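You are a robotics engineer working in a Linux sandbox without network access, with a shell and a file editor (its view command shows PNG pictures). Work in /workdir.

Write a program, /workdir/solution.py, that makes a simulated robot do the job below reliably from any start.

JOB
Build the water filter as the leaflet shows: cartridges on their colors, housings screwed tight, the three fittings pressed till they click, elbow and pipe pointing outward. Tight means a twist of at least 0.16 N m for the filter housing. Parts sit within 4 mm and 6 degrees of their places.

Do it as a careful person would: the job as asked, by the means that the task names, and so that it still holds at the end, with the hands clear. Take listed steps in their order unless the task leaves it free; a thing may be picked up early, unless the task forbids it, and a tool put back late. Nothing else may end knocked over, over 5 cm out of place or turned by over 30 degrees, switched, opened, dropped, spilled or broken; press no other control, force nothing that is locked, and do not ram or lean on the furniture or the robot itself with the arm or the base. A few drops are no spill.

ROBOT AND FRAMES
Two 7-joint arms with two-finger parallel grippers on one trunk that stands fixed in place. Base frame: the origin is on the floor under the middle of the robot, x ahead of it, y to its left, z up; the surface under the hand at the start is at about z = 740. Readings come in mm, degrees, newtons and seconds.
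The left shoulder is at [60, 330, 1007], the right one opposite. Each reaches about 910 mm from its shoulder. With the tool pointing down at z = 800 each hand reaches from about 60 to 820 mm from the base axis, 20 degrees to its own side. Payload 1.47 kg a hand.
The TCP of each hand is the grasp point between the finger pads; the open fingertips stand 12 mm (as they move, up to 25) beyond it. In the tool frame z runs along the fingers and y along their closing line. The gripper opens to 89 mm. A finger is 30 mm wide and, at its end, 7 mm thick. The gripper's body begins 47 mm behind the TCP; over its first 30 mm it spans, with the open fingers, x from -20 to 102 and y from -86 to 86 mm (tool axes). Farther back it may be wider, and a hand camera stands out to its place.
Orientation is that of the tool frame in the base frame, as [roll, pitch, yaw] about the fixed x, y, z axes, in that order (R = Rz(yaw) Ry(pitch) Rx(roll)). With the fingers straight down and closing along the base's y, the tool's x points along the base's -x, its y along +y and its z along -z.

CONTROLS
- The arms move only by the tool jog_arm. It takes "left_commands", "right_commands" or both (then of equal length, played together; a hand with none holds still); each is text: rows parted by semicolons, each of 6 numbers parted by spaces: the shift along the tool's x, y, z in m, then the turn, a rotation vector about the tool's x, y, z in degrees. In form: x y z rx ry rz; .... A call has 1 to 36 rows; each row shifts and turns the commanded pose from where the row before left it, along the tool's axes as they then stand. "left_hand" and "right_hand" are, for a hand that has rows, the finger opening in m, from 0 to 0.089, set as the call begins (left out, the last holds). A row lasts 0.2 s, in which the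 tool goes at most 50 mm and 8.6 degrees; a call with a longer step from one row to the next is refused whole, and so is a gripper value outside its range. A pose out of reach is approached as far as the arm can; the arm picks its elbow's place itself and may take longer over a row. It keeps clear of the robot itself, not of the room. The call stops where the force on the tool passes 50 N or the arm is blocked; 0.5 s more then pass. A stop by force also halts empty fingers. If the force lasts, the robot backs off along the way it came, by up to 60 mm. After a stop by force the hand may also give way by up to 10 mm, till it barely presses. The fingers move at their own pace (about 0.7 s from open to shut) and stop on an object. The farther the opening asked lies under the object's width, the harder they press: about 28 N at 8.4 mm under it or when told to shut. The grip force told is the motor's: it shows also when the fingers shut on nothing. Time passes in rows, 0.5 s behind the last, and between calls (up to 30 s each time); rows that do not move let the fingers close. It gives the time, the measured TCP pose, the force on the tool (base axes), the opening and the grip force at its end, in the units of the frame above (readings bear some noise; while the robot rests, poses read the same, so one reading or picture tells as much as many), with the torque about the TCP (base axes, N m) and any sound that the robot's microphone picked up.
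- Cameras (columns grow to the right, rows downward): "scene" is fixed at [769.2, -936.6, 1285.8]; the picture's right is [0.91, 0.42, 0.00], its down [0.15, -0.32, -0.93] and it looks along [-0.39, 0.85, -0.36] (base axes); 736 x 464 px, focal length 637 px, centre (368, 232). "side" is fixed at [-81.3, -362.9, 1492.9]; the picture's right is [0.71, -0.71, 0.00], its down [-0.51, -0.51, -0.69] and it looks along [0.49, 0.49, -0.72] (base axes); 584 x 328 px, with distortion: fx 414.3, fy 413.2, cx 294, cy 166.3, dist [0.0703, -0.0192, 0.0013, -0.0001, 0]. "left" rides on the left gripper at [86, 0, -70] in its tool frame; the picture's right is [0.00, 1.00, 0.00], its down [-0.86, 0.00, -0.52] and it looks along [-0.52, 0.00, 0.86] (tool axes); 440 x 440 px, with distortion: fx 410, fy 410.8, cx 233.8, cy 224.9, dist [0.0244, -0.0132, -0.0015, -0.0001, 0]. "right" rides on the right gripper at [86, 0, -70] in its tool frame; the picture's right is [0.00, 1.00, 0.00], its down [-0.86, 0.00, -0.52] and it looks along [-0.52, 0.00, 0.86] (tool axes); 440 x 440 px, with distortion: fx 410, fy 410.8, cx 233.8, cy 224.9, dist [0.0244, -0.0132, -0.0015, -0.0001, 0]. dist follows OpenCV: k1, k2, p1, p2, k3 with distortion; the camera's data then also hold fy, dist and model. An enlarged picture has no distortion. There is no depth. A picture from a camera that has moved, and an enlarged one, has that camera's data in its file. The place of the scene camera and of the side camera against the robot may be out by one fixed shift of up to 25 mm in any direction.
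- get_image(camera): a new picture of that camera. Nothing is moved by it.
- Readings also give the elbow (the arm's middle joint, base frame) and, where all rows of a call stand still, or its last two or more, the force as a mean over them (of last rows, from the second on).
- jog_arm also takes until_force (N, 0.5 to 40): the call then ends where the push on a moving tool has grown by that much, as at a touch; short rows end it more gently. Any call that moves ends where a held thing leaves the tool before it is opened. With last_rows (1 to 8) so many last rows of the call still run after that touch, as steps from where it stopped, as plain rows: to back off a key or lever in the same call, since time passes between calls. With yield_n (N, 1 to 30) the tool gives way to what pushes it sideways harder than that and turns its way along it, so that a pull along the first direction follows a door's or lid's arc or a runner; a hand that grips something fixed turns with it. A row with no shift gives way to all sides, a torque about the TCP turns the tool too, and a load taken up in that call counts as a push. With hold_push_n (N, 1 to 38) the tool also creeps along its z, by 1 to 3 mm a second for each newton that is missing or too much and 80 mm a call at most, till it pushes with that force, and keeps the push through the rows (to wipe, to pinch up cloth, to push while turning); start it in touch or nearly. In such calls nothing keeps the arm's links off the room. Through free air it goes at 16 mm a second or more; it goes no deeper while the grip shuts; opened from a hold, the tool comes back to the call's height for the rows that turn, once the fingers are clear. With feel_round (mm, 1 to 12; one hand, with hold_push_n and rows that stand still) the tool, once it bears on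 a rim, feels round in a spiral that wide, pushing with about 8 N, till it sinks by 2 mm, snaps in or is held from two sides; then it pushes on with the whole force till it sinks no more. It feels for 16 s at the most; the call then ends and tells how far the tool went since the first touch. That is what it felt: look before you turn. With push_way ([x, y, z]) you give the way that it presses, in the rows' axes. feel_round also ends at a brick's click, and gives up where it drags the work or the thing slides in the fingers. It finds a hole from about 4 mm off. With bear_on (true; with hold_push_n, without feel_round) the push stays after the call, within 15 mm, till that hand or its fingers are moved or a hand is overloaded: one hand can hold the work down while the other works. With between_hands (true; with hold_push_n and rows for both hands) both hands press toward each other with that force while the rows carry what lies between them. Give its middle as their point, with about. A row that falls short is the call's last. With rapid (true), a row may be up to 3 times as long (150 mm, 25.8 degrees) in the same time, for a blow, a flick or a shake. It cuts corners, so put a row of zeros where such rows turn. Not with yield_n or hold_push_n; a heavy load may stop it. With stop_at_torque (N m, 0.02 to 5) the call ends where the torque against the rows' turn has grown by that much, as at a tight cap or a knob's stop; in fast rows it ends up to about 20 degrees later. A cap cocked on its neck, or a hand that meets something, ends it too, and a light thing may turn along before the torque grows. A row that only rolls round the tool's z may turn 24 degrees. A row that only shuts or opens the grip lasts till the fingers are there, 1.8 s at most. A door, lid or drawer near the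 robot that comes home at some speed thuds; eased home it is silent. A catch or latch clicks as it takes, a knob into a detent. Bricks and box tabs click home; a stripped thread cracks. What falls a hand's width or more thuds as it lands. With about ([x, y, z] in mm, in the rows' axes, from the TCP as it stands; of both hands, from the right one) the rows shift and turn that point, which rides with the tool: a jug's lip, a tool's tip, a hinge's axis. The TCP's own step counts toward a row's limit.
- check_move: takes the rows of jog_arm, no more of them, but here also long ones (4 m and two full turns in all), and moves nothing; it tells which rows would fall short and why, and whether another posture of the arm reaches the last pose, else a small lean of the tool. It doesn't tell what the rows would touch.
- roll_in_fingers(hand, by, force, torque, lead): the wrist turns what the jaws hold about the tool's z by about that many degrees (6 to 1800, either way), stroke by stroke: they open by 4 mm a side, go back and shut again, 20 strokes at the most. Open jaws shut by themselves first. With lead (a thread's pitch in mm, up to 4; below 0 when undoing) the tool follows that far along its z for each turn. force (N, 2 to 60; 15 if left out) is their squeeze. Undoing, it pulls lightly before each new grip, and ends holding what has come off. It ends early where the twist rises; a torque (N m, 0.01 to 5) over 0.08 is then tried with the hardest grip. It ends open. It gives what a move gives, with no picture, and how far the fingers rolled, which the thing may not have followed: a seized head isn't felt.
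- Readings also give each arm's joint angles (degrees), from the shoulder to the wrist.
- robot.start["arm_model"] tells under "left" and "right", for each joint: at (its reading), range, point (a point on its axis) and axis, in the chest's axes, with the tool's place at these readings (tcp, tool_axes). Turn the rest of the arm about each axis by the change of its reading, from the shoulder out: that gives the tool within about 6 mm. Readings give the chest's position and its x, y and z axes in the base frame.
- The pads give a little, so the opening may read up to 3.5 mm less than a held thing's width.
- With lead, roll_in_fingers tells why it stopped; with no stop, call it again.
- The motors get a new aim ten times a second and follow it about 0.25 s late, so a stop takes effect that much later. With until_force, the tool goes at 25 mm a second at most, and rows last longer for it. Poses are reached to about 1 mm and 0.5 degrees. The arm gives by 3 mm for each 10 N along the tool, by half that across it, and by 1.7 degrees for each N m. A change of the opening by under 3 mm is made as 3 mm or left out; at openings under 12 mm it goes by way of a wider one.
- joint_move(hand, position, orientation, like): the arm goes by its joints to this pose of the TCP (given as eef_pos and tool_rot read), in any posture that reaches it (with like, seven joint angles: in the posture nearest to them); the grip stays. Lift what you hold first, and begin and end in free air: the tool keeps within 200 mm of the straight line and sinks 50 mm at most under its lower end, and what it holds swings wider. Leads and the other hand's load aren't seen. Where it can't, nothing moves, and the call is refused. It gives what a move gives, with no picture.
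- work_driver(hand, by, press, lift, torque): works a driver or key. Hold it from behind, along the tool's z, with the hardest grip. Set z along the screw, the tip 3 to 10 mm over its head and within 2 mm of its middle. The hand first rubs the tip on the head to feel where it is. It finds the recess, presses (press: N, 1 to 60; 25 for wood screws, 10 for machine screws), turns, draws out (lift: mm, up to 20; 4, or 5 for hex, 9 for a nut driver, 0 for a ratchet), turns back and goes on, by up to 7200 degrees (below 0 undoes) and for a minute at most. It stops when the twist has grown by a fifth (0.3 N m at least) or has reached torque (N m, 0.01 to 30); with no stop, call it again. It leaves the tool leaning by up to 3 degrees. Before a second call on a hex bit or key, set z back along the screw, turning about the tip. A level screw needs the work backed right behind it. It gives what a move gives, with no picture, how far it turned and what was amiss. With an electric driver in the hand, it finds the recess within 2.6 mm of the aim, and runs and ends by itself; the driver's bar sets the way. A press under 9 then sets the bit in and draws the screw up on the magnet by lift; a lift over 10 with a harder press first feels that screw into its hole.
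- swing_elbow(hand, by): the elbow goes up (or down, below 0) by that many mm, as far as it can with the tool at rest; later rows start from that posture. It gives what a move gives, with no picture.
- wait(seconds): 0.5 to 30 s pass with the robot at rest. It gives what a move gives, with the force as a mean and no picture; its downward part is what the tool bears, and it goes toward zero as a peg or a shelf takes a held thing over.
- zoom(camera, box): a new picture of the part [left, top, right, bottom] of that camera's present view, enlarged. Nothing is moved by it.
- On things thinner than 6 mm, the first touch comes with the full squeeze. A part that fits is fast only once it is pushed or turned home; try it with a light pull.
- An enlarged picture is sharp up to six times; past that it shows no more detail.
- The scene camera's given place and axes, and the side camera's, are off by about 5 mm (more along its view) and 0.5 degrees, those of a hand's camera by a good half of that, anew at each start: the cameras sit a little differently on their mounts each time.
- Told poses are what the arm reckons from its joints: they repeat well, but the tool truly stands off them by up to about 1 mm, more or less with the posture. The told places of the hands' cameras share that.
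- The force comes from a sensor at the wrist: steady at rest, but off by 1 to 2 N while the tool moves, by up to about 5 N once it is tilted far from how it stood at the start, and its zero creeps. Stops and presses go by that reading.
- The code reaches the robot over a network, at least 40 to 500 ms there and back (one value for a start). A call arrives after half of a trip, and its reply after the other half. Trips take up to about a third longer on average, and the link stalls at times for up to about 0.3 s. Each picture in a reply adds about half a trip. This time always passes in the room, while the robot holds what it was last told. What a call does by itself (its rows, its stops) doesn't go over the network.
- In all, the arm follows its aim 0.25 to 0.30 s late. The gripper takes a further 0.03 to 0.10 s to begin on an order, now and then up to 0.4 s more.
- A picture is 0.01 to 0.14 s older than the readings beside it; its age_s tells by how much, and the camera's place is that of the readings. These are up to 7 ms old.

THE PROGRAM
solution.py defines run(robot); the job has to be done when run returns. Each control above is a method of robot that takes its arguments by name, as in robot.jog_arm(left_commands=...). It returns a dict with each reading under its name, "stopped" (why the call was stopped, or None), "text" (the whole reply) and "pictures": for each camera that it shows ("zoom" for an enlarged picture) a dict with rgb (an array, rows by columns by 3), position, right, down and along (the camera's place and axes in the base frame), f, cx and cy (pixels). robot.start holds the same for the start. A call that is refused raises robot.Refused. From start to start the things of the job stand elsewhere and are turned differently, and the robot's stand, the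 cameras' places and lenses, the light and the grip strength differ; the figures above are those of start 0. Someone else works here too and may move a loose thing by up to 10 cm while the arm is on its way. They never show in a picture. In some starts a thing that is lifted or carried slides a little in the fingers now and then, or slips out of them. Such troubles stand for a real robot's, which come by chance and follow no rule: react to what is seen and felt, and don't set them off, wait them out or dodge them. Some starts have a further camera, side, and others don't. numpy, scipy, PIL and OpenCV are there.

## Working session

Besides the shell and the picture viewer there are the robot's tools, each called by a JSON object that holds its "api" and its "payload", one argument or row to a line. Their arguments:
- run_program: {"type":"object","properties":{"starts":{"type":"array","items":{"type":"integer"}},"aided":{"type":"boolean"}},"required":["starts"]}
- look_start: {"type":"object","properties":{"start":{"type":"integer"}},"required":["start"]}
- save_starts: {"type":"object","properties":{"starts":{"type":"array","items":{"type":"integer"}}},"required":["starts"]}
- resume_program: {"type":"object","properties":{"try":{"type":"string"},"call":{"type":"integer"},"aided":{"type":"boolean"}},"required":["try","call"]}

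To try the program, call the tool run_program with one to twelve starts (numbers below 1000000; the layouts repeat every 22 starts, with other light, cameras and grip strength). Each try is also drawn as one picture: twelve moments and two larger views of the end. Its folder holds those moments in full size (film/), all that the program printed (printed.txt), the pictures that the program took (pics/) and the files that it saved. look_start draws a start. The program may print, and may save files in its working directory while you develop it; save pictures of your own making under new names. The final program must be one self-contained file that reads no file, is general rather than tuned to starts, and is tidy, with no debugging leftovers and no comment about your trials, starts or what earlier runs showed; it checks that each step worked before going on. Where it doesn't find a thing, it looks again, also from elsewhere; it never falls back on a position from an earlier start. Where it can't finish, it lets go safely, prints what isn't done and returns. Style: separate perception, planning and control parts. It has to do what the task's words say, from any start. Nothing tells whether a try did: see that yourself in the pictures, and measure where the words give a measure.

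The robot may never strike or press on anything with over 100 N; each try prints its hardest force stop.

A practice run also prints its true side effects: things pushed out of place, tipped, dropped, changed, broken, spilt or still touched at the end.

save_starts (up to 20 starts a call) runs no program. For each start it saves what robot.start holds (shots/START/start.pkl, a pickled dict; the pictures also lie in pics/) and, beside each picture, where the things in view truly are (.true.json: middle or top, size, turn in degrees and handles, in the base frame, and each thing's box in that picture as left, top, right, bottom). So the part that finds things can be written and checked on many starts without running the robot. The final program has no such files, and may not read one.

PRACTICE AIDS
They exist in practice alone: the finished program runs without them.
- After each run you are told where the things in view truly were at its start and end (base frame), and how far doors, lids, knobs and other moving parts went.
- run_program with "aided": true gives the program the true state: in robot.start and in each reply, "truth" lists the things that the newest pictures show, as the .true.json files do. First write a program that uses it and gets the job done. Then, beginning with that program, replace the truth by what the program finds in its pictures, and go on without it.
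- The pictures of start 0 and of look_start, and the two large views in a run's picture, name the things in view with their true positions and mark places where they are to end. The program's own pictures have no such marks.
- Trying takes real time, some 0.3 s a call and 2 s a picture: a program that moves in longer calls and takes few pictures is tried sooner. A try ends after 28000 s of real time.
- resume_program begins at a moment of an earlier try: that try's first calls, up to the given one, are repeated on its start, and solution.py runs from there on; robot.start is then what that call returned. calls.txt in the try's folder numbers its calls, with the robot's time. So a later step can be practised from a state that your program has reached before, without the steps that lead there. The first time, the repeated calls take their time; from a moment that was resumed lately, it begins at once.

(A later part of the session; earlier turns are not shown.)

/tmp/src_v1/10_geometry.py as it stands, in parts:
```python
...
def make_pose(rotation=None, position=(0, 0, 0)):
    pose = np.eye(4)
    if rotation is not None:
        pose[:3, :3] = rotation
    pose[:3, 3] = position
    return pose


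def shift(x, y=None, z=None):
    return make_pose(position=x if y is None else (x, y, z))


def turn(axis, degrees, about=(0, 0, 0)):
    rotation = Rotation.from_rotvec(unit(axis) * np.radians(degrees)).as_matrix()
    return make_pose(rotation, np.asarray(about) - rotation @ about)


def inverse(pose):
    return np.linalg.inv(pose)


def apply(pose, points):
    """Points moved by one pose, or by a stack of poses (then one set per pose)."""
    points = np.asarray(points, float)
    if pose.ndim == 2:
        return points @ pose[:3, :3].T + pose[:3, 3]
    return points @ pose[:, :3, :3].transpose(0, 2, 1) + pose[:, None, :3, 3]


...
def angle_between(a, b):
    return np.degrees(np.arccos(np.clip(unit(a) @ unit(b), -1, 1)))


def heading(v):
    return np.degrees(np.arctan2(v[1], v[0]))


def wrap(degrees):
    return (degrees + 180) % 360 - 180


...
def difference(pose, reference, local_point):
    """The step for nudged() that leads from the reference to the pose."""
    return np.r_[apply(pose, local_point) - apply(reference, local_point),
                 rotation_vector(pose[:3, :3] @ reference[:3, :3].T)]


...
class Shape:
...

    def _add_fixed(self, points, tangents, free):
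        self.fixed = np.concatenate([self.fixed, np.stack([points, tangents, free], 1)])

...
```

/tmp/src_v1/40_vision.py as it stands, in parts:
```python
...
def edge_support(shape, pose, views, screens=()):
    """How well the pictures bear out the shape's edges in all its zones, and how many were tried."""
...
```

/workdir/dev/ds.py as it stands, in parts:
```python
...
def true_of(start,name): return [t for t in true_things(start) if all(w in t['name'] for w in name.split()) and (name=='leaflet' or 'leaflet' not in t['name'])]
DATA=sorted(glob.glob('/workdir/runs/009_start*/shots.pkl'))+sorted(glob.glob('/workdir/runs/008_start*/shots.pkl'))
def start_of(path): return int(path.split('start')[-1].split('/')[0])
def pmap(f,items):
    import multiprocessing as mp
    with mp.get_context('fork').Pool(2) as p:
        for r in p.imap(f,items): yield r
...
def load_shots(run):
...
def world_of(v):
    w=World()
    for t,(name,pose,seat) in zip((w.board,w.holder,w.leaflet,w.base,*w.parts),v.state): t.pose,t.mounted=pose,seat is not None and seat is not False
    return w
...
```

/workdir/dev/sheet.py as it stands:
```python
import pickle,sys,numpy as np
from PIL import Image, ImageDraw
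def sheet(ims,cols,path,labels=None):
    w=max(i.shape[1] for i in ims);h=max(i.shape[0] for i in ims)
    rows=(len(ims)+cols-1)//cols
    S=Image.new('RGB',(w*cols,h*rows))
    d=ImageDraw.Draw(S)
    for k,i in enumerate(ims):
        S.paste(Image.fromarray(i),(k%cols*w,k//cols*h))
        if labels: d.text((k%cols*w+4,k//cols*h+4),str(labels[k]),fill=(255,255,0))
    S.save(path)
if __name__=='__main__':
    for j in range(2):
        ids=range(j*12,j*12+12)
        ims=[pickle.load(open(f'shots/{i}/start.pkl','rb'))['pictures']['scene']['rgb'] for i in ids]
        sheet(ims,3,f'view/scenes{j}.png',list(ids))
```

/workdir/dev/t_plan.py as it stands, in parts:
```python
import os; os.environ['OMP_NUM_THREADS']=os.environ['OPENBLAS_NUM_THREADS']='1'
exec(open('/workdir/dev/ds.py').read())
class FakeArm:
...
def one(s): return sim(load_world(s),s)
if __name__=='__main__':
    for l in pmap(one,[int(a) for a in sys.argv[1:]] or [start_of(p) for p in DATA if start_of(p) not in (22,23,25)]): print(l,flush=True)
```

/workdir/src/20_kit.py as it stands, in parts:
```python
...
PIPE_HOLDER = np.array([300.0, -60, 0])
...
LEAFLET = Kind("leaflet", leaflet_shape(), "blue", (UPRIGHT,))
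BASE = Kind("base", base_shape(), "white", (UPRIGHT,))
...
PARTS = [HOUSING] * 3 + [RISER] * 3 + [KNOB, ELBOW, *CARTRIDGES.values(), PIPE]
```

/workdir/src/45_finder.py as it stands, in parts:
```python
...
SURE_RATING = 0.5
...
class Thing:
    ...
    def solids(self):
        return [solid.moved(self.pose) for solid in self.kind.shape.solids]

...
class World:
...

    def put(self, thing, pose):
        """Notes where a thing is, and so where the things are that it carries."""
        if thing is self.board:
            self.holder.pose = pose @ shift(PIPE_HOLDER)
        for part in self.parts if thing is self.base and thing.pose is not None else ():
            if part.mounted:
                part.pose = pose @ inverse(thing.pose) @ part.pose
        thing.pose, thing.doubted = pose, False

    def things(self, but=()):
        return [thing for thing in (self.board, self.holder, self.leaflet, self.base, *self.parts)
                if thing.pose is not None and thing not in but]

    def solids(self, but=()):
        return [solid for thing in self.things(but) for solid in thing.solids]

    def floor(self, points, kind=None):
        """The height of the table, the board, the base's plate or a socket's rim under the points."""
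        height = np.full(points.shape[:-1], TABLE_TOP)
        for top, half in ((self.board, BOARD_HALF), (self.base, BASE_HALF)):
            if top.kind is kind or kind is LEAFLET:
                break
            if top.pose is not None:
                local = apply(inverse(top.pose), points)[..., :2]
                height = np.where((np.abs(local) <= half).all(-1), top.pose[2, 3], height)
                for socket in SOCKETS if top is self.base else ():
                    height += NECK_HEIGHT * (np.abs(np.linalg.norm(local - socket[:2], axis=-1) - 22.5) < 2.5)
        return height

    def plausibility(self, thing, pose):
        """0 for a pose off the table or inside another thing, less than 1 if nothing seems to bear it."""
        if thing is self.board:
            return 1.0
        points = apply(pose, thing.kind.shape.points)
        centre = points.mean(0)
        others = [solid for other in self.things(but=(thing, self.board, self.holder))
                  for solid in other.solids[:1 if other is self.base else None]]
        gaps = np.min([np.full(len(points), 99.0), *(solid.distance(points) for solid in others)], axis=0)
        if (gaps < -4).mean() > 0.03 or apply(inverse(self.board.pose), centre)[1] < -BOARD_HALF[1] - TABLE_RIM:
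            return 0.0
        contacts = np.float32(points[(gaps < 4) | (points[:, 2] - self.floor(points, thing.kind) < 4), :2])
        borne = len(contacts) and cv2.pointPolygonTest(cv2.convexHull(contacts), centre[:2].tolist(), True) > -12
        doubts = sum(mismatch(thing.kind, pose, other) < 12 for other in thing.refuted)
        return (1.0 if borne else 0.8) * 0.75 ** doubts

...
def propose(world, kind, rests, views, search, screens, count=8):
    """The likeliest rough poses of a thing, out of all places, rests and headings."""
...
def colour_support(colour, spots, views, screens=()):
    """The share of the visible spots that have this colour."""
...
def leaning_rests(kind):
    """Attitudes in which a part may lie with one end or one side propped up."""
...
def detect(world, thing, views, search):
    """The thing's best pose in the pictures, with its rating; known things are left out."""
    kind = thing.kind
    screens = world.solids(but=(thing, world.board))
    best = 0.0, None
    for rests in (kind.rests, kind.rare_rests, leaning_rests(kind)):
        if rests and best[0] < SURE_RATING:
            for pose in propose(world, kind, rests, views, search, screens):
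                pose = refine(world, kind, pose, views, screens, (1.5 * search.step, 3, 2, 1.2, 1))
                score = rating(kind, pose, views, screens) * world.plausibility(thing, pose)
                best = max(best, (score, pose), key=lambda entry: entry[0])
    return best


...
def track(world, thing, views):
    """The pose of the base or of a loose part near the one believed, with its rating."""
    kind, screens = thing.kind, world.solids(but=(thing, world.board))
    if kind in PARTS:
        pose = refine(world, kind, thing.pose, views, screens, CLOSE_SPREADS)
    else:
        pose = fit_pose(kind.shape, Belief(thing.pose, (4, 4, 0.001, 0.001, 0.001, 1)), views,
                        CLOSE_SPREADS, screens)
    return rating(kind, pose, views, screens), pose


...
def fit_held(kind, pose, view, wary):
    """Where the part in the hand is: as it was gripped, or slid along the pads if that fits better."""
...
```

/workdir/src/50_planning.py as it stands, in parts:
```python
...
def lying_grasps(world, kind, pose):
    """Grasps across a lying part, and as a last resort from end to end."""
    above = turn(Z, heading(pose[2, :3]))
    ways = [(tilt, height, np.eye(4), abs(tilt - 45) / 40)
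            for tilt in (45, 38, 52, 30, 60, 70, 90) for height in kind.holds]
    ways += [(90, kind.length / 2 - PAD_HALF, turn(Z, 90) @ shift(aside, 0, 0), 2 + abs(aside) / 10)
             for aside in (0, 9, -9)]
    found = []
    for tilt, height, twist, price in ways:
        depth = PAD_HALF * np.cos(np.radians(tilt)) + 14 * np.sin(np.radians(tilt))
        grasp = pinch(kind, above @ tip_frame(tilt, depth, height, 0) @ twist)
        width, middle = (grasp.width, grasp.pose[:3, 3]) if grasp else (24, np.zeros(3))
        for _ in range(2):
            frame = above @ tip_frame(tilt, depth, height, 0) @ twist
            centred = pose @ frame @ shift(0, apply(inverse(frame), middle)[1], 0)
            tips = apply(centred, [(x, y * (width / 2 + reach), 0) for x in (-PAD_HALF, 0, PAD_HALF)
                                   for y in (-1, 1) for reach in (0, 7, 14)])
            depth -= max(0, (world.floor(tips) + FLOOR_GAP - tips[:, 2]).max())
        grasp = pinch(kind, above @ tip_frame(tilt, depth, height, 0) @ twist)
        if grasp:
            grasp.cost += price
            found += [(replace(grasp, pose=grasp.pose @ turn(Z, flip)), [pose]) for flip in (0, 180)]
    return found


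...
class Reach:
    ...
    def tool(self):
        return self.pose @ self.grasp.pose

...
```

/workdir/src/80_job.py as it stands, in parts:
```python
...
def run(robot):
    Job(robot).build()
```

```bash
cd /workdir && cat runs/014_start2/printed.txt | cut -c1-2500 | tail -3; grep -v '^\[[0-9|]*\]    \.' runs/014_start2/log.txt | awk -F'[][|]' '$2>=170 && $2<=470' | grep -v 'ADVANCE\|stroke\|_LOWER' | cut -c1-180 | head -90
```

```text
Setback: the pipe lies otherwise than planned for.
The water filter is built.
LOC-pip risR0 slid6 miss14 slid6 risR0 risR0 whiR0 blaR0 miss11 oraR0 houL45 <<193:the base isn't where it was>> ASIDE LOC-bas houL0 miss5 SCR 1073/0.28 houL45 <<285:the base isn't where it was>> ASIDE LOC-bas houL0 slid15 miss71 slid12 <<323:the base isn't where it was>> ASIDE LOC-bas houL0 <<343:the housing isn't where it was>> LOC-hou houL52 <<363:the base isn't where it was>> ASIDE ref LOC-bas houL0 <<445:the housing isn't where it was>> LOC-hou houL52 <<456:the housing isn't where it was>> LOC-hou houL52 SCR 1073/0.26 houR45 slid3 <<531:the base isn't where it was>> ASIDE ref ref ref LOC-bas <<636:the base can't be found>> LOC-bas houL0 SCR 1074/0.30 knoL15 PRE snap elb>LL90 elb~L45 ALI ALI PRE snap pip~R60 <<856:the pipe lies otherwise than planned for>> pip~R45 ref ALI PRE snap | real 2162 cpu 215
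[171|297]   held orange cartridge 0.77 [481.4 -82.8 896.4] in tool d[-0.4 -0.1 -0.1] r[-0.1 -0.5 -0. ] true[481.0, -82.0, 896.0] tilt0 yaw-28.0
[171|297]   track base 0.69 [455.9   5.2 774.5] d[ 0.6 -0.3  0. ] r[-0.   0.  -0.1] true[455.0, 5.0, 774.0] tilt0 yaw-90.0
[175|307]   lowered True missing 0.1
[179|311]   mounted orange cartridge 0.70 [480.5 -82.5 823.8] d[-1.1  0.4 -0.2] r[ 0.  -0.3  3.4] head-116.6 true[480.0, -82.0, 824.0] tilt0 yaw-28.0
[179|311] CARRY housing  cost 1.5
[179|311] APPROACH left tilt45 w57 h98 play7.0 c0.4 at[625.6 106.5 785.8] z[-0.09, -0.7, -0.71] q[   5   43    4   94   53   57 -125]
[184|322]   track housing 0.67 [620.7  63.2 780.6] d[ 0.7 -0.3 -0. ] r[ 0.  -0.   0.1] true[621.0, 63.0, 780.0] tilt90 yaw173.0
[189|331] PLACE left tilt45 w57 h98 play7.0 c0.6 at[477.1  91.8 888.7] z[0.68, 0.18, -0.71] q[ 28   0  12 140 -76  36 -62]
[193|336]   held housing 0.75 [481.3  92.8 938.8] in tool d[ 0.7 -0.   0.1] r[ 0.  -0.4 -0.2] true[482.0, 93.0, 938.0] tilt0 yaw105.0
[193|336]   track base 0.00 [455.9   5.2 774.5] d[0. 0. 0.] r[0. 0. 0.] true[455.0, 5.0, 774.0] tilt0 yaw-90.0
[193|336] SETBACK the base isn't where it was
[193|336] PUT_ASIDE 
[193|336] PLACE left tilt44 w58 h98 play7.0 c0.0 at[463.3 257.3 850.4] z[-0.7, 0.0, -0.72] q[ 7 33  0 93  5 97  5]
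[197|342]   held housing 0.76 [460.3 257.4 825.7] in tool d[1.3 0.1 0.3] r[-0.  -1.   0.5] true[460.0, 257.0, 825.0] tilt0 yaw-85.0
[201|348]   lowered True missing 0.4
[203|351] LOCATE base
[210|359]   detect base 0.58 (array([454. ,   4.7, 774.5]), [0.0, -0.0, 1.0]) 1s
[210|359] CARRY housing  cost 0.5
[210|359] APPROACH left tilt0 w57 h83 play7.0 c0.0 at[459.6 257.3 835.4] z[0.0, 0.0, -1.0] q[ 10   0   0 141   0  39  40]
[214|364]   track housing 0.62 [458.5 256.4 807. ] d[-1.2 -0.8 -0. ] r[-0.1  0.  -6.9] true[459.0, 257.0, 807.0] tilt0 yaw-86.0
[219|374] PLACE left tilt0 w57 h83 play7.0 c0.2 at[480.1  92.7 873.7] z[-0.0, -0.0, -1.0] q[ 29   9   0 122   0  49  44]
[223|378]   held housing 0.72 [480.6  94.2 938.8] in tool d[ 0.  -0.1 -0. ] r[ 0.2 -0.6  0.1] true[481.0, 94.0, 939.0] tilt0 yaw-93.0
[223|378]   track base 0.68 [455.2   4.9 774.5] d[1.1 0.3 0. ] r[-0.   0.  -0.4] true[455.0, 5.0, 774.0] tilt0 yaw-90.0
[227|389]   lowered False missing 5.2
[230|393]   held housing 0.72 [482.4  93.2 939.7] in tool d[ 0.3 -0.1 -0.8] r[ 0.1 -1.1  0.3] true[482.0, 93.0, 939.0] tilt0 yaw-93.0
[230|393]   track base 0.67 [454.8   5.  774.5] d[-0.4  0.1  0. ] r[-0.  0. -0.] true[455.0, 5.0, 774.0] tilt0 yaw-90.0
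[236|410]   lowered True missing 0.4
[240|414]   mounted housing 0.72 [481.   93.9 845.9] d[-0.5  1.2  0.6] r[-0.5  0.  -0.4] head-165.5 true[480.0, 94.0, 845.0] tilt0 yaw-92.0
[240|414] SCREW housing
[240|414] APPROACH left tilt0 w57 h83 play7.0 c0.3 at[481.   94.3 874.3] z[-0.0, -0.01, -1.0] q[ 29   9   0 122   1  49 133]
[243|419]   mounted housing 0.71 [480.6  94.5 846.2] d[-0.5  0.4  0.3] r[-0.2  0.  -0.8] head-76.4 true[480.0, 94.0, 845.0] tilt0 yaw-92.0
[272|516]   mounted housing 0.70 [480.5  94.5 839.3] d[-0.1 -0.   0.3] r[1.1 0.5 2. ] head-74.3 true[480.0, 94.0, 839.0] tilt0 yaw-86.0
[272|516] CARRY housing  cost 1.1
[272|516] APPROACH left tilt45 w57 h98 play7.0 c0.0 at[612.  272.5 785.8] z[-0.09, 0.7, -0.71] q[ 22  46  -2  86 -39  76 137]
[276|523]   track housing 0.64 [607.4 315.3 780.5] d[ 0.7 -0.3 -0. ] r[-0. -0. -0.] true[607.0, 316.0, 780.0] tilt90 yaw7.0
[281|533] PLACE left tilt45 w57 h98 play7.0 c0.2 at[475.5   4.8 888.7] z[0.71, -0.01, -0.71] q[ 36   6   8 133 -82  30 -66]
[285|541]   held housing 0.77 [480.8   4.9 938.3] in tool d[0.6 0.  0.1] r[-0.  -1.1  0.2] true[481.0, 5.0, 938.0] tilt1 yaw93.0
[285|541]   track base 0.00 [454.8   5.  774.5] d[0. 0. 0.] r[0. 0. 0.] true[455.0, 6.0, 774.0] tilt0 yaw-89.0
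[285|541] SETBACK the base isn't where it was
[285|541] PUT_ASIDE 
[285|541] PLACE left tilt44 w58 h99 play7.0 c0.0 at[538.3 259.4 851.1] z[-0.6, -0.34, -0.72] q[-1 42  0 79 19 98 24]
[290|548]   held housing 0.72 [535.1 257.8 826.5] in tool d[ 0.5 -0.3  0. ] r[ 0.   1.  -0.2] true[534.0, 257.0, 827.0] tilt0 yaw-57.0
[294|554]   lowered True missing 0.3
[296|558] LOCATE base
[303|565]   detect base 0.46 (array([454.5,   5.1, 774.5]), [-0.0, 0.0, 1.0]) 1s
[303|565] CARRY housing  cost 0.6
[303|565] APPROACH left tilt0 w57 h83 play7.0 c0.0 at[534.6 257.4 835.4] z[0.0, 0.0, -1.0] q[  9  13   0 125   0  43  39]
[307|571]   track housing 0.60 [533.3 256.2 807. ] d[-1.5 -1.  -0. ] r[-0.   0.1 -7.4] true[534.0, 257.0, 807.0] tilt0 yaw-57.0
[312|581] PLACE left tilt0 w57 h83 play7.0 c0.2 at[428.5   4.8 873.7] z[0.0, -0.0, -1.0] q[ 41  11   0 120   0  49  -3]
[316|586]   held housing 0.42 [430.9   2.1 937.7] in tool d[ 2.8 -0.   2.1] r[-0.1 12.6  1.7] true[435.0, -1.0, 939.0] tilt27 yaw-123.0
[316|586]   track base 0.36 [455.    5.9 774.5] d[0.6 0.8 0. ] r[ 0.   0.  -0.1] true[455.0, 6.0, 774.0] tilt0 yaw-89.0
[320|592]   lowered False missing 71.4
[323|595]   held housing 0.56 [432.2   2.1 938.4] in tool d[ 5.3  0.2 -0.5] r[-0.1  7.5  3.8] true[433.0, 2.0, 939.0] tilt15 yaw-122.0
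[323|595]   track base 0.22 [454.9   7.9 774.5] d[-0.1  2.   0. ] r[ 0.   0.  -0.1] true[455.0, 6.0, 774.0] tilt0 yaw-89.0
[323|595] SETBACK the base isn't where it was
[323|595] PUT_ASIDE 
[323|595] PLACE left tilt20 w56 h85 play7.0 c0.0 at[532.6 257.1 837.1] z[0.33, 0.09, -0.94] q[   8    6    1  140  -28   18 -125]
[327|601]   held housing 0.19 [534.2 257.4 827.3] in tool d[ 0.2 -0.1  0. ] r[-0.1  0.8  1. ] true[518.0, 251.0, 846.0] tilt86 yaw112.0
[330|606]   lowered True missing -6.4
[332|609] LOCATE base
[339|618]   detect base 0.39 (array([455.6,   7.5, 774.5]), [-0.0, -0.0, 1.0]) 1s
[339|618] CARRY housing  cost 0.7
[339|618] APPROACH left tilt0 w57 h83 play7.0 c0.0 at[534.6 257.4 835.4] z[0.0, 0.0, -1.0] q[  9  13   0 125   0  43 -22]
[343|624]   track housing 0.19 [532.7 257.  809.7] d[-1.9 -0.3  2.7] r[-1.7  6.2 -1.3] true[516.0, 262.0, 781.0] tilt90 yaw110.0
[343|624] SETBACK the housing isn't where it was
[343|624] LOCATE housing
[350|632]   mounted housing 0.05 [429.3   7.4 845.2] d[-0.2  0.2 -0.1] r[0.  0.1 0. ] head90.8 true[480.0, 94.0, 839.0] tilt0 yaw-89.0
[350|632]   detect housing 0.72 (array([515.7, 261.6, 780.5]), [1.0, -0.0, -0.0]) 1s
[350|632] CARRY housing  cost 0.8
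[350|632] APPROACH left tilt52 w57 h98 play7.0 c0.0 at[556.  276.  786.4] z[-0.58, -0.21, -0.79] q[ 0 49  0 77 12 91 16]
[354|640]   track housing 0.76 [517.5 262.3 781.1] d[1.8 0.7 0.6] r[ 0.3 -0.8 -0.5] true[516.0, 262.0, 781.0] tilt90 yaw110.0
[359|649] PLACE left tilt52 w57 h98 play7.0 c0.2 at[423.8   7.1 888.1] z[0.79, 0.01, -0.62] q[ 39   1  14 141 -89  40 128]
[363|654]   held housing 0.50 [429.1   6.9 938.6] in tool d[-0.7 -0.  -0. ] r[0.  1.  0.2] true[447.0, 8.0, 940.0] tilt34 yaw81.0
[363|654]   track base 0.18 [454.4   7.3 774.5] d[-1.2 -0.2 -0. ] r[-0.   0.   0.1] true[455.0, 6.0, 774.0] tilt0 yaw-89.0
[363|654] SETBACK the base isn't where it was
[363|654] PUT_ASIDE 
[363|654] PLACE left tilt51 w57 h98 play7.0 c0.0 at[537.9 260.6 850.2] z[-0.55, -0.55, -0.63] q[  -6   42    0   82   29   98 -149]
[364|656]    REFUSED joint_move was refused: it found no way there; nothing moved
[369|666]   held housing 0.37 [535.1 257.4 827.6] in tool d[ 0.2 -0.  -0. ] r[-0.   0.8 -0.8] true[519.0, 250.0, 842.0] tilt51 yaw-65.0
[372|670]   lowered True missing -6.0
[374|674] LOCATE base
[381|682]   detect base 0.34 (array([460.2,   8.7, 774.5]), [0.0, -0.0, 1.0]) 1s
[408|717]   detect base 0.28 (array([454.8,   6.7, 774.5]), [-0.0, 0.0, 1.0]) 5s
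[408|717]   detect base 0.28 (array([454.8,   6.7, 774.5]), [-0.0, 0.0, 1.0]) 5s
[435|761]   detect base 0.31 (array([455. ,   6.5, 774.5]), [-0.0, 0.0, 1.0]) 4s
[441|772]   detect base 0.44 (array([454.6,   6. , 774.5]), [0.0, -0.0, 1.0]) 1s
[441|772] CARRY housing  cost 0.6
[441|772] APPROACH left tilt0 w57 h83 play7.0 c0.0 at[534.6 257.4 835.4] z[0.0, 0.0, -1.0] q[  9  13   0 125   0  43   9]
[445|778]   track housing 0.12 [535.6 257.3 807. ] d[ 1.   0.1 -0. ] r[-0. -0. -0.] true[549.0, 263.0, 781.0] tilt90 yaw-62.0
[445|778] SETBACK the housing isn't where it was
```

```bash
cd /workdir && cp -r src /tmp/src_v2 && python3 - <<'E'
import re
def sub(f,a,b,c=1):
    s=open(f).read(); assert s.count(a)>=1,(f,a); assert c!=1 or s.count(a)==1,(f,a,s.count(a)); open(f,'w').write(s.replace(a,b))
sub('src/10_geometry.py','''    def _add_fixed(self, points, tangents, free):
''','''    def carrying(self, loads):
        """A copy that also has the edges of other shapes, each given with its pose on this one."""
        whole = copy.copy(self)
        for shape, pose in loads:
            turned = make_pose(pose[:3, :3])
            points, tangents, free = shape.fixed.transpose(1, 0, 2)
            whole._add_fixed(apply(pose, points), apply(turned, tangents), apply(turned, free))
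            whole.cones, whole.bands = (
                np.vstack([own, np.c_[apply(pose, new[:, :3]), apply(turned, new[:, 3:6]), new[:, 6:]]])
                for own, new in ((whole.cones, shape.cones), (whole.bands, shape.bands)))
        return whole

    def _add_fixed(self, points, tangents, free):
''')
f='src/45_finder.py'
sub(f,'''    def put(self, thing, pose):
        """Notes where a thing is, and so where the things are that it carries."""
        if thing is self.board:
            self.holder.pose = pose @ shift(PIPE_HOLDER)
        for part in self.parts if thing is self.base and thing.pose is not None else ():
            if part.mounted:
                part.pose = pose @ inverse(thing.pose) @ part.pose
        thing.pose, thing.doubted = pose, False
''','''    def loads(self, thing):
        """The parts that are mounted on a thing."""
        return [part for part in self.parts if part.mounted and thing is self.base]

    def put(self, thing, pose):
        """Notes where a thing is, and so where the things are that it carries."""
        if thing is self.board:
            self.holder.pose = pose @ shift(PIPE_HOLDER)
        for part in self.loads(thing):
            part.pose = pose @ inverse(thing.pose) @ part.pose
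        thing.pose, thing.doubted = pose, False
''')
sub(f,'''    def floor(self, points, kind=None):
''','''    def appearance(self, thing):
        """The thing's kind as it looks with what is mounted on it, and the solids that may hide it."""
        kind, loads = thing.kind, self.loads(thing)
        if loads:
            kind = replace(kind, shape=kind.shape.carrying(
                [(part.kind.shape, inverse(thing.pose) @ part.pose) for part in loads]))
        return kind, self.solids(but=(thing, self.board, *loads))

    def floor(self, points, kind):
''')
sub(f,'''            if top.kind is kind or kind is LEAFLET:''','''            if kind.name in (top.kind.name, LEAFLET.name):''')
sub(f,'''self.things(but=(thing, self.board, self.holder))''','''self.things(but=(thing, self.board, self.holder, *self.loads(thing)))''')
sub(f,'''    kind = thing.kind
    screens = world.solids(but=(thing, world.board))
    best = 0.0, None
    for rests in (kind.rests, kind.rare_rests, leaning_rests(kind)):
        if rests and best[0] < SURE_RATING:
            for pose in propose(world, kind, rests, views, search, screens):
''','''    kind, screens = world.appearance(thing)
    best = 0.0, None
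    for rests in (kind.rests, kind.rare_rests, leaning_rests(kind)):
        if rests and best[0] < SURE_RATING:
            for pose in propose(world, kind, rests, views, search, screens):
''')
sub(f,'''    kind, screens = thing.kind, world.solids(but=(thing, world.board))
    if kind in PARTS:''','''    kind, screens = world.appearance(thing)
    if kind in PARTS:''')
sub(f,'(4, 4, 0.001, 0.001, 0.001, 1)','(2, 2, 0.001, 0.001, 0.001, 0.6)')
sub('src/50_planning.py','world.floor(tips)','world.floor(tips, kind)')
E
cat > /tmp/a.py <<'E'
exec(open('/workdir/dev/ds.py').read())
def one(run):
  vs=load_shots(run); out=''
  good=None
  for v in vs:
    w=world_of(v)
    if w.base.pose is None or v.tag not in('place','locate','prepare'): continue
    if good is None: good=w.base.pose
    if abs(wrap(heading(w.base.pose[:3,0])-heading(good[:3,0])))>90: w.put(w.base,w.base.pose@turn(Z,180))
    kind,scr=w.appearance(w.base)
    r,p=track(w,w.base,[v]); s,c=edge_support(kind.shape,p,[v],scr); col=colour_support('white',apply(p,kind.shape.spots),[v],scr)
    s0,c0=edge_support(BASE.shape,p,[v],w.solids(but=(w.base,w.board)))
    d=difference(p,good,np.zeros(3)); nul=[]; b0=w.base.pose
    for T in (shift(15,0,0),shift(0,15,0),turn(Z,180),turn(Z,10),shift(-44,0,0),shift(88,0,0)):
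        w.put(w.base,b0@T); nul.append(track(w,w.base,[v])[0])
    if len(w.loads(w.base))>=4 and (v.tag!='locate' or c>300): out+=f'{v.n} {v.tag} m{len(w.loads(w.base))} r{r:.2f} s{s:.2f} n{c} col{col:.2f} | bare {s0:.2f} {c0} | d{d[:2]} {np.degrees(d[5]):.1f} | null {np.round(nul,2).tolist()}\n' if v.tag!='locate' or v.n<400 else ''
  return out
for o in pmap(one,['014_start1','014_start2']): print(o)
E
python3 /tmp/a.py
```

```text
121 place m4 r0.62 s0.65 n210 col1.00 | bare 0.62 98 | d[0.1 0.1] -0.3 | null [0.3, 0.1, 0.28, 0.16, 0.13, 0.16]
133 place m4 r0.73 s0.76 n239 col1.00 | bare 0.74 154 | d[-0.9 -0.2] -0.1 | null [0.41, 0.19, 0.26, 0.23, 0.23, 0.47]
141 place m5 r0.70 s0.79 n372 col0.88 | bare 0.75 165 | d[-0.5  0.1] -0.1 | null [0.29, 0.13, 0.27, 0.21, 0.18, 0.36]
153 place m5 r0.72 s0.76 n223 col0.97 | bare 0.74 155 | d[-0.6 -0.2] -0.2 | null [0.29, 0.15, 0.31, 0.18, 0.33, 0.3]
160 place m5 r0.71 s0.75 n212 col0.98 | bare 0.73 155 | d[-0.6 -0.3] -0.2 | null [0.28, 0.15, 0.32, 0.14, 0.37, 0.27]
168 place m6 r0.62 s0.77 n346 col0.77 | bare 0.75 192 | d[-0.5  0.1] -0.1 | null [0.21, 0.12, 0.26, 0.15, 0.3, 0.31]
194 place m6 r0.30 s0.74 n115 col0.25 | bare 0.63 16 | d[-0.4 -0.2] -0.1 | null [0.12, 0.14, 0.08, 0.12, 0.11, 0.23]
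201 place m6 r0.30 s0.74 n119 col0.25 | bare 0.63 19 | d[-0.4 -0.3] -0.1 | null [0.11, 0.14, 0.08, 0.12, 0.12, 0.22]
209 place m7 r0.55 s0.72 n578 col0.72 | bare 0.67 92 | d[-0.4 -0.2] -0.2 | null [0.23, 0.22, 0.21, 0.2, 0.13, 0.19]
257 place m7 r0.00 s0.00 n0 col0.00 | bare 0.00 0 | d[-0.1 -0.4] -0.1 | null [0.0, 0.0, 0.0, 0.0, 0.0, 0.0]
262 place m7 r0.00 s0.00 n0 col0.00 | bare 0.00 0 | d[-0.1 -0.4] -0.1 | null [0.0, 0.0, 0.0, 0.0, 0.0, 0.0]
272 locate m7 r0.74 s0.77 n823 col0.95 | bare 0.71 212 | d[-0.9 -0.3] -0.1 | null [0.28, 0.22, 0.29, 0.26, 0.15, 0.23]
275 locate m7 r0.65 s0.71 n758 col0.89 | bare 0.69 191 | d[-0.6 -0.5] -0.2 | null [0.23, 0.19, 0.23, 0.18, 0.19, 0.26]
291 place m7 r0.65 s0.69 n141 col1.00 | bare 0.65 10 | d[-1.5 -0.6] -0.2 | null [0.39, 0.2, 0.16, 0.06, 0.23, 0.05]
295 place m7 r0.00 s0.00 n0 col0.00 | bare 0.00 0 | d[-0.9  0. ] -0.2 | null [0.0, 0.0, 0.0, 0.0, 0.0, 0.0]
306 locate m7 r0.74 s0.77 n824 col0.98 | bare 0.73 223 | d[-1.  -0.5] -0.1 | null [0.27, 0.21, 0.29, 0.26, 0.17, 0.22]
309 locate m7 r0.65 s0.71 n756 col0.91 | bare 0.68 190 | d[-1.4 -0.7] -0.2 | null [0.22, 0.19, 0.24, 0.19, 0.19, 0.24]
322 place m7 r0.72 s0.74 n305 col1.00 | bare 0.67 114 | d[-0.3  0.4] -0.0 | null [0.2, 0.19, 0.21, 0.16, 0.22, 0.34]
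330 place m8 r0.51 s0.65 n621 col0.72 | bare 0.72 89 | d[-1.3  0. ] -0.4 | null [0.19, 0.11, 0.17, 0.17, 0.17, 0.33]
365 locate m8 r0.72 s0.73 n495 col1.00 | bare 0.72 127 | d[-1.4 -0.2] -0.3 | null [0.23, 0.17, 0.28, 0.27, 0.39, 0.24]
368 locate m8 r0.65 s0.74 n492 col0.86 | bare 0.70 119 | d[-1.1 -0.1] -0.3 | null [0.21, 0.15, 0.19, 0.21, 0.21, 0.19]
371 locate m8 r0.73 s0.74 n498 col1.00 | bare 0.73 129 | d[-1.7 -0.1] -0.3 | null [0.23, 0.18, 0.28, 0.28, 0.4, 0.25]
374 locate m8 r0.65 s0.74 n493 col0.86 | bare 0.70 118 | d[-1.1  0.2] -0.2 | null [0.21, 0.14, 0.18, 0.22, 0.21, 0.18]
377 locate m8 r0.73 s0.75 n504 col1.00 | bare 0.74 126 | d[-1.7 -0.3] -0.3 | null [0.23, 0.17, 0.28, 0.27, 0.4, 0.25]
380 locate m8 r0.64 s0.74 n505 col0.86 | bare 0.71 120 | d[-1.3  0.3] -0.2 | null [0.21, 0.14, 0.18, 0.22, 0.21, 0.18]
383 locate m8 r0.73 s0.75 n500 col1.00 | bare 0.73 124 | d[-1.4 -0.4] -0.4 | null [0.22, 0.18, 0.28, 0.28, 0.4, 0.24]
386 locate m8 r0.65 s0.74 n511 col0.86 | bare 0.71 123 | d[-1.3  0.2] -0.3 | null [0.21, 0.15, 0.18, 0.22, 0.21, 0.19]
389 locate m8 r0.73 s0.74 n501 col1.00 | bare 0.74 128 | d[-1.7 -0.2] -0.3 | null [0.21, 0.17, 0.28, 0.28, 0.4, 0.24]
392 locate m8 r0.65 s0.74 n503 col0.86 | bare 0.70 120 | d[-1.3  0.2] -0.2 | null [0.22, 0.15, 0.18, 0.22, 0.21, 0.19]
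395 locate m8 r0.74 s0.75 n501 col1.00 | bare 0.74 126 | d[-1.5 -0.3] -0.3 | null [0.22, 0.18, 0.28, 0.28, 0.4, 0.24]
398 locate m8 r0.65 s0.74 n491 col0.86 | bare 0.69 116 | d[-1.4 -0.1] -0.2 | null [0.21, 0.15, 0.18, 0.22, 0.21, 0.18]

130 place m4 r0.62 s0.73 n349 col0.83 | bare 0.74 145 | d[-0.4  0.1] -0.5 | null [0.23, 0.24, 0.26, 0.34, 0.1, 0.25]
143 place m4 r0.60 s0.72 n380 col0.80 | bare 0.71 183 | d[ 0.8 -0.1] -0.6 | null [0.18, 0.18, 0.18, 0.23, 0.14, 0.26]
150 place m4 r0.60 s0.72 n375 col0.80 | bare 0.71 182 | d[ 0.7 -0.1] -0.5 | null [0.19, 0.18, 0.18, 0.23, 0.14, 0.27]
158 place m5 r0.56 s0.73 n446 col0.71 | bare 0.68 181 | d[ 1.  -0.2] -0.6 | null [0.19, 0.14, 0.16, 0.28, 0.17, 0.32]
171 place m5 r0.73 s0.76 n241 col1.00 | bare 0.74 132 | d[ 1.  -0.5] -0.4 | null [0.2, 0.13, 0.22, 0.23, 0.17, 0.38]
179 place m6 r0.65 s0.78 n295 col0.82 | bare 0.62 95 | d[ 0.7 -0.2] -0.7 | null [0.14, 0.1, 0.22, 0.14, 0.22, 0.27]
193 place m6 r0.00 s0.00 n0 col0.00 | bare 0.00 0 | d[ 1.1 -0.6] -0.5 | null [0.0, 0.0, 0.0, 0.0, 0.02, 0.0]
197 place m6 r0.00 s0.00 n0 col0.00 | bare 0.00 0 | d[ 1.1 -0.6] -0.5 | null [0.0, 0.0, 0.0, 0.0, 0.12, 0.0]
207 locate m6 r0.79 s0.80 n655 col1.00 | bare 0.79 237 | d[-0.3 -0.7] -0.3 | null [0.27, 0.2, 0.35, 0.25, 0.14, 0.29]
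210 locate m6 r0.76 s0.78 n569 col1.00 | bare 0.74 234 | d[-0.6 -0.9] -0.4 | null [0.34, 0.18, 0.3, 0.23, 0.22, 0.25]
223 place m6 r0.68 s0.80 n249 col0.84 | bare 0.74 128 | d[ 0.2 -1. ] -0.4 | null [0.2, 0.3, 0.44, 0.4, 0.12, 0.62]
230 place m6 r0.67 s0.80 n247 col0.83 | bare 0.74 113 | d[ 0.  -0.8] -0.7 | null [0.19, 0.19, 0.4, 0.38, 0.11, 0.58]
240 place m7 r0.55 s0.72 n495 col0.71 | bare 0.73 111 | d[0.1 0.3] -0.3 | null [0.23, 0.14, 0.25, 0.2, 0.1, 0.27]
285 place m7 r0.15 s0.75 n41 col0.00 | bare 0.00 0 | d[ 2.5 -0.3] -0.4 | null [0.03, 0.04, 0.0, 0.03, 0.02, 0.1]
290 place m7 r0.51 s0.60 n140 col0.88 | bare 0.57 15 | d[-1.  -1.3] -0.7 | null [0.42, 0.48, 0.22, 0.27, 0.11, 0.16]
300 locate m7 r0.73 s0.74 n816 col0.99 | bare 0.71 203 | d[-0.3 -1.2] -0.3 | null [0.19, 0.19, 0.3, 0.29, 0.13, 0.23]
303 locate m7 r0.65 s0.76 n762 col0.83 | bare 0.73 218 | d[ 0.3 -1.3] -0.1 | null [0.35, 0.18, 0.24, 0.24, 0.25, 0.17]
316 place m7 r0.56 s0.65 n492 col0.84 | bare 0.69 94 | d[ 0.5 -0.8] 0.0 | null [0.28, 0.14, 0.22, 0.24, 0.19, 0.33]
323 place m7 r0.45 s0.66 n430 col0.60 | bare 0.51 75 | d[ 0.6 -0.9] 0.1 | null [0.28, 0.19, 0.15, 0.25, 0.19, 0.26]
327 place m7 r0.00 s0.00 n0 col0.00 | bare 0.00 0 | d[0.3 0.2] 0.2 | null [0.0, 0.0, 0.0, 0.0, 0.0, 0.0]
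336 locate m7 r0.72 s0.76 n816 col0.94 | bare 0.74 207 | d[1.2 0.7] 0.2 | null [0.21, 0.19, 0.33, 0.26, 0.13, 0.22]
339 locate m7 r0.66 s0.77 n784 col0.82 | bare 0.73 227 | d[0.4 0.7] 0.1 | null [0.25, 0.19, 0.22, 0.23, 0.18, 0.19]
347 locate m7 r0.61 s0.73 n359 col0.82 | bare 0.70 68 | d[0.6 0.2] 0.3 | null [0.38, 0.18, 0.45, 0.23, 0.21, 0.21]
350 locate m7 r0.66 s0.74 n543 col0.88 | bare 0.81 130 | d[0.1 0.4] 0.3 | null [0.45, 0.15, 0.41, 0.21, 0.26, 0.32]
363 place m7 r0.50 s0.69 n374 col0.66 | bare 0.61 48 | d[0.5 0. ] 0.0 | null [0.18, 0.1, 0.24, 0.11, 0.1, 0.43]
369 place m7 r0.65 s0.68 n224 col1.00 | bare 0.80 58 | d[1.3 0.9] 0.3 | null [0.36, 0.22, 0.51, 0.15, 0.18, 0.16]
378 locate m7 r0.76 s0.77 n820 col0.99 | bare 0.76 199 | d[1.6 0.7] 0.2 | null [0.24, 0.19, 0.34, 0.24, 0.14, 0.23]
381 locate m7 r0.67 s0.78 n785 col0.83 | bare 0.78 212 | d[1.8 0.5] 0.3 | null [0.28, 0.22, 0.23, 0.2, 0.19, 0.2]
386 locate m7 r0.63 s0.68 n772 col0.92 | bare 0.70 201 | d[0.5 1.3] 0.2 | null [0.18, 0.17, 0.27, 0.14, 0.1, 0.19]
389 locate m7 r0.69 s0.70 n676 col1.00 | bare 0.62 160 | d[0.9 1.2] 0.2 | null [0.15, 0.19, 0.23, 0.22, 0.15, 0.18]
476 place m7 r0.27 s0.59 n112 col0.33 | bare 0.51 15 | d[ 0.4 -0.6] 0.0 | null [0.07, 0.09, 0.19, 0.09, 0.14, 0.0]
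484 place m8 r0.48 s0.62 n629 col0.71 | bare 0.67 39 | d[ 0.2 -0.2] 0.2 | null [0.16, 0.12, 0.19, 0.13, 0.09, 0.32]
531 place m8 r0.35 s0.67 n128 col0.42 | bare 0.62 26 | d[ 0.4 -0.2] 0.3 | null [0.19, 0.07, 0.08, 0.21, 0.14, 0.34]
538 place m8 r0.00 s0.00 n0 col0.00 | bare 0.00 0 | d[-0.2  0.1] 0.4 | null [0.0, 0.0, 0.0, 0.0, 0.0, 0.0]
682 place m8 r0.66 s0.76 n430 col0.86 | bare 0.77 117 | d[0.5 0.2] 0.1 | null [0.22, 0.15, 0.29, 0.24, 0.26, 0.3]
690 place m9 r0.56 s0.72 n727 col0.72 | bare 0.68 109 | d[0.1 0.3] 0.3 | null [0.19, 0.12, 0.2, 0.21, 0.21, 0.27]
736 place m9 r0.61 s0.64 n240 col1.00 | bare 0.56 47 | d[ 1.6 -0. ] -0.1 | null [0.28, 0.27, 0.23, 0.24, 0.17, 0.46]
743 place m10 r0.67 s0.69 n540 col1.00 | bare 0.62 38 | d[ 1.2 -0.1] 0.1 | null [0.26, 0.24, 0.26, 0.26, 0.17, 0.43]
775 place m10 r0.00 s0.00 n0 col0.00 | bare 0.00 0 | d[0.8 0. ] 0.2 | null [0.0, 0.0, 0.0, 0.0, 0.0, 0.0]
795 place m10 r0.49 s0.63 n290 col0.75 | bare 0.59 54 | d[ 1.1 -0.3] 0.1 | null [0.25, 0.31, 0.24, 0.24, 0.11, 0.06]
802 place m11 r0.58 s0.67 n441 col0.83 | bare 0.70 28 | d[1.2 0.2] 0.4 | null [0.33, 0.27, 0.25, 0.21, 0.12, 0.24]
869 place m11 r0.51 s0.63 n367 col0.77 | bare 0.76 74 | d[1.1 0.3] 0.3 | null [0.22, 0.13, 0.2, 0.15, 0.18, 0.3]
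876 place m12 r0.46 s0.59 n879 col0.73 | bare 0.75 64 | d[ 1.4 -0.2] 0.2 | null [0.3, 0.14, 0.2, 0.21, 0.23, 0.28]
```

```bash
cd /workdir && cat > dev/t_held.py <<'E'
exec(open('/workdir/dev/ds.py').read())
def truth_near(v,kind,pose):
    tr=[t for t in v.truth or [] if all(w in t['name'] for w in kind.name.split())]
    m=apply(pose,kind.shape.middle); return min(tr,key=lambda t:np.linalg.norm(m-t['centre'])) if tr else None
def one(run):
    out=''
    for v in load_shots(run):
        if v.load is None: continue
        w=world_of(v); th=w.parts[v.load]; kind=th.kind; t=truth_near(v,kind,th.pose)
        if len(sys.argv)>2 and sys.argv[2] not in kind.name: continue
        p=fit_held(kind,th.pose,v,False); T=inverse(v.tool); d=difference(T@p,T@th.pose,kind.shape.middle); R=v.tool[:3,:3].T
        e=lambda q:R@(apply(q,kind.shape.middle)-t['centre']) if t else None
        out+=f"{run[-2:]}:{v.n} {kind.name[:5]} s{edge_support(kind.shape,th.pose,[v])[0]:.2f}>{edge_support(kind.shape,p,[v])[0]:.2f} d{d[:3]} r{np.degrees(d[3:])} err {e(th.pose)}>{e(p)} tilt {angle_between(p[:3,2],Z):.0f}/{t and t['tilt']}\n"
    return out
if __name__=='__main__':
    for o in pmap(one,[os.path.basename(r) for r in sorted(glob.glob('/workdir/runs/'+sys.argv[1]))]): print(o,end='')
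E
sed -i '1s/^/import os\n/' dev/t_held.py; python3 dev/t_held.py '014*' | sed 's/  */ /g;s/\[ /[/g'
```

```text
t1:45 riser s0.64>0.68 d[0.1 -0. 0.1] r[-0.6 -0.5 -0.3] err [-0.2 0.1 0.2]>[-0.1 0. 0.3] tilt 1/0
t1:64 riser s0.65>0.68 d[-0.1 0.2 0. ] r[-0.2 -0. 0. ] err [-0.8 -1.1 0.4]>[-0.8 -0.9 0.4] tilt 0/0
t1:83 riser s0.68>0.72 d[-0.2 0.5 0. ] r[-0.1 -0.6 -0. ] err [-0.5 -0.6 0.2]>[-0.6 -0.1 0.2] tilt 1/0
t1:90 riser s0.72>0.72 d[-0.1 0.2 0. ] r[-0. -0.1 -0. ] err [-0.2 -0.1 0.2]>[-0.4 0.1 0.3] tilt 0/0
t1:113 white s0.63>0.64 d[0.2 -0. 0. ] r[0.3 0.3 -0.1] err [-1.2 0.1 0.1]>[-1. 0.1 0.1] tilt 0/0
t1:133 black s0.68>0.74 d[-0.4 -0.3 -0. ] r[0.1 -0.6 0. ] err [-0.1 0.4 -0.1]>[-0.5 0.1 -0.1] tilt 1/0
t1:153 orang s0.67>0.75 d[-0.7 -0.2 0. ] r[0.3 -1.5 0.3] err [-0.7 0.4 0.1]>[-1.4 0.2 0.1] tilt 2/1
t1:160 orang s0.71>0.72 d[-0.2 -0.1 0. ] r[0.2 0.5 0.1] err [-1.1 -0.4 -0.6]>[-1.3 -0.5 -0.6] tilt 1/2
t1:194 housi s0.68>0.70 d[-0.5 -0.1 0. ] r[-0. 0.9 0.1] err [0.4 0. -0.4]>[-0.1 -0.1 -0.3] tilt 1/0
t1:201 housi s0.63>0.69 d[-0.2 -0. 0. ] r[0. 1.2 -0. ] err [-0.4 -0.9 -0.7]>[-0.6 -0.9 -0.7] tilt 1/1
t1:257 housi s0.33>0.68 d[1.3 -0.3 -6.1] r[-0. 5.5 0.3] err [-0.1 1.2 4.4]>[1.2 0.8 -1.7] tilt 5/5
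t1:262 housi s0.59>0.70 d[-0.3 -0.3 0.1] r[-0. -0.4 -0.7] err [0.9 0.1 -1.4]>[0.6 -0.2 -1.4] tilt 90/90
t1:291 housi s0.68>0.69 d[-0.1 0. -0.1] r[0. 0.2 -0. ] err [0.3 0.1 0.2]>[0.3 0.1 0. ] tilt 0/0
t1:295 housi s0.63>0.67 d[-0.4 -0.1 0. ] r[-0. -0.2 0.1] err [-0.1 -0.1 0.4]>[-0.5 -0.2 0.4] tilt 0/0
t1:322 housi s0.71>0.73 d[0.3 -0. 0. ] r[-0.1 -0.4 0. ] err [1. -0. -0.]>[1.4 -0.1 0. ] tilt 0/0
t2:52 riser s0.51>0.71 d[-4.3 0.8 1.4] r[-0. -2.9 -0.2] err [0.3 -1. -0.7]>[-4. -0.2 0.7] tilt 3/0
t2:59 riser s0.67>0.68 d[1.2 -0. 0.2] r[-0.2 1.5 -0.1] err [-3.5 -0.7 0.6]>[-2.3 -0.8 0.8] tilt 2/3
t2:81 riser s0.65>0.69 d[0.6 0.1 0.1] r[0.2 0.1 -0. ] err [0.4 0.4 -0.9]>[1. 0.5 -0.8] tilt 1/0
t2:101 riser s0.67>0.71 d[-0.4 0.2 -0. ] r[-0.2 -0.2 -0.1] err [0.3 -1.3 -0.3]>[-0. -1.1 -0.3] tilt 0/0
t2:122 white s0.49>0.55 d[-0.4 0. -0.1] r[-0.1 0.4 0. ] err [-0.1 -0.6 1.6]>[-0.5 -0.6 1.5] tilt 1/0
t2:143 black s0.75>0.78 d[-0.3 -0. -0.1] r[0.2 -0.6 0.1] err [0.2 -0.5 0.3]>[-0. -0.6 0.2] tilt 0/0
t2:150 black s0.77>0.77 d[0.1 -0. 0. ] r[0. -0.2 0. ] err [0.2 0.3 0. ]>[0.4 0.3 0. ] tilt 0/0
t2:171 orang s0.78>0.77 d[-0.4 -0.1 -0.1] r[-0.1 -0.5 -0. ] err [-0.2 0.9 -0.3]>[-0.5 0.7 -0.4] tilt 0/0
t2:193 housi s0.66>0.75 d[0.7 -0. 0.1] r[0. -0.4 -0.2] err [-0.7 -0. -1.2]>[-0. -0. -1.1] tilt 1/0
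t2:197 housi s0.49>0.76 d[1.3 0.1 0.3] r[-0. -1. 0.5] err [-1.6 -0.5 -1. ]>[-0.3 -0.4 -0.7] tilt 1/0
t2:223 housi s0.71>0.72 d[0. -0.1 -0. ] r[0.2 -0.6 0.1] err [-0.4 -0.1 0.2]>[-0.4 -0.3 0.2] tilt 1/0
t2:230 housi s0.69>0.71 d[-0. -0.1 -0.1] r[0.1 -0.9 0.1] err [0.1 0. 0.1]>[0.1 -0.1 -0. ] tilt 1/0
t2:285 housi s0.65>0.77 d[0.6 0. 0.1] r[-0. -1.1 0.2] err [-0.7 -0.1 -0.4]>[-0.1 -0.1 -0.4] tilt 1/1
t2:290 housi s0.73>0.72 d[0.5 -0.3 0. ] r[0. 1. -0.2] err [0.8 0.1 -0.6]>[1.3 -0.2 -0.5] tilt 1/0
t2:316 housi s0.26>0.42 d[2.8 -0. 2.1] r[-0.1 12.6 1.7] err [-7.9 0.7 -0.8]>[-5.1 0.6 1.2] tilt 13/27
t2:323 housi s0.35>0.56 d[5.3 0.2 -0.5] r[-0.1 7.5 3.8] err [-5.8 0.3 1.2]>[-0.5 0.5 0.7] tilt 8/15
t2:327 housi s0.18>0.19 d[0.2 -0.1 0. ] r[-0.1 0.8 1. ] err [-10.2 1. 23.4]>[-10.1 0.9 23.4] tilt 1/86
t2:363 housi s0.43>0.50 d[-0.7 -0. -0. ] r[0. 1. 0.2] err [-11.5 0.9 -13.2]>[-12.2 0.9 -13.2] tilt 1/34
t2:369 housi s0.36>0.37 d[0.2 -0. -0. ] r[-0. 0.8 -0.8] err [-21.8 -6. -4. ]>[-21.6 -6.1 -4. ] tilt 1/51
t2:476 housi s0.61>0.80 d[0.4 0. 0.1] r[-0. -1.3 -0.4] err [0.8 -0.3 -1.7]>[1.2 -0.3 -1.6] tilt 1/1
t2:531 housi s0.49>0.74 d[0.6 -0. 0.3] r[-0. -3. 0.] err [0.3 0.1 -1.5]>[1. 0.1 -1.2] tilt 3/2
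t2:538 housi s0.70>0.72 d[-0.3 -0. 0.2] r[-0. 0.6 0.1] err [0.4 0.3 -1.7]>[0.1 0.3 -1.5] tilt 1/1
t2:682 housi s0.70>0.75 d[0.2 0.4 -0.1] r[-0. -0.1 -0. ] err [-0.5 -0.1 0.3]>[-0.3 0.2 0.3] tilt 0/0
t2:736 knob s0.79>0.84 d[0.2 -0.2 0.1] r[0. 0.3 -0.3] err [-1.1 0.2 0.5]>[-0.8 -0. 0.6] tilt 0/0
t2:775 elbow s0.72>0.77 d[0.3 0.1 0.1] r[0. 0.7 1.2] err [0.5 0.6 -1. ]>[0.8 0.7 -0.9] tilt 90/90
t2:795 elbow s0.69>0.80 d[0.4 -0.1 0.2] r[0. -0.9 0.2] err [-0.8 -0.4 -0.6]>[-0.3 -0.5 -0.4] tilt 1/1
t2:869 pipe s0.68>0.79 d[-0.6 0. -0.1] r[0. 0.9 -0.5] err [4. -2. -2.8]>[3.4 -2. -2.9] tilt 0/0
```

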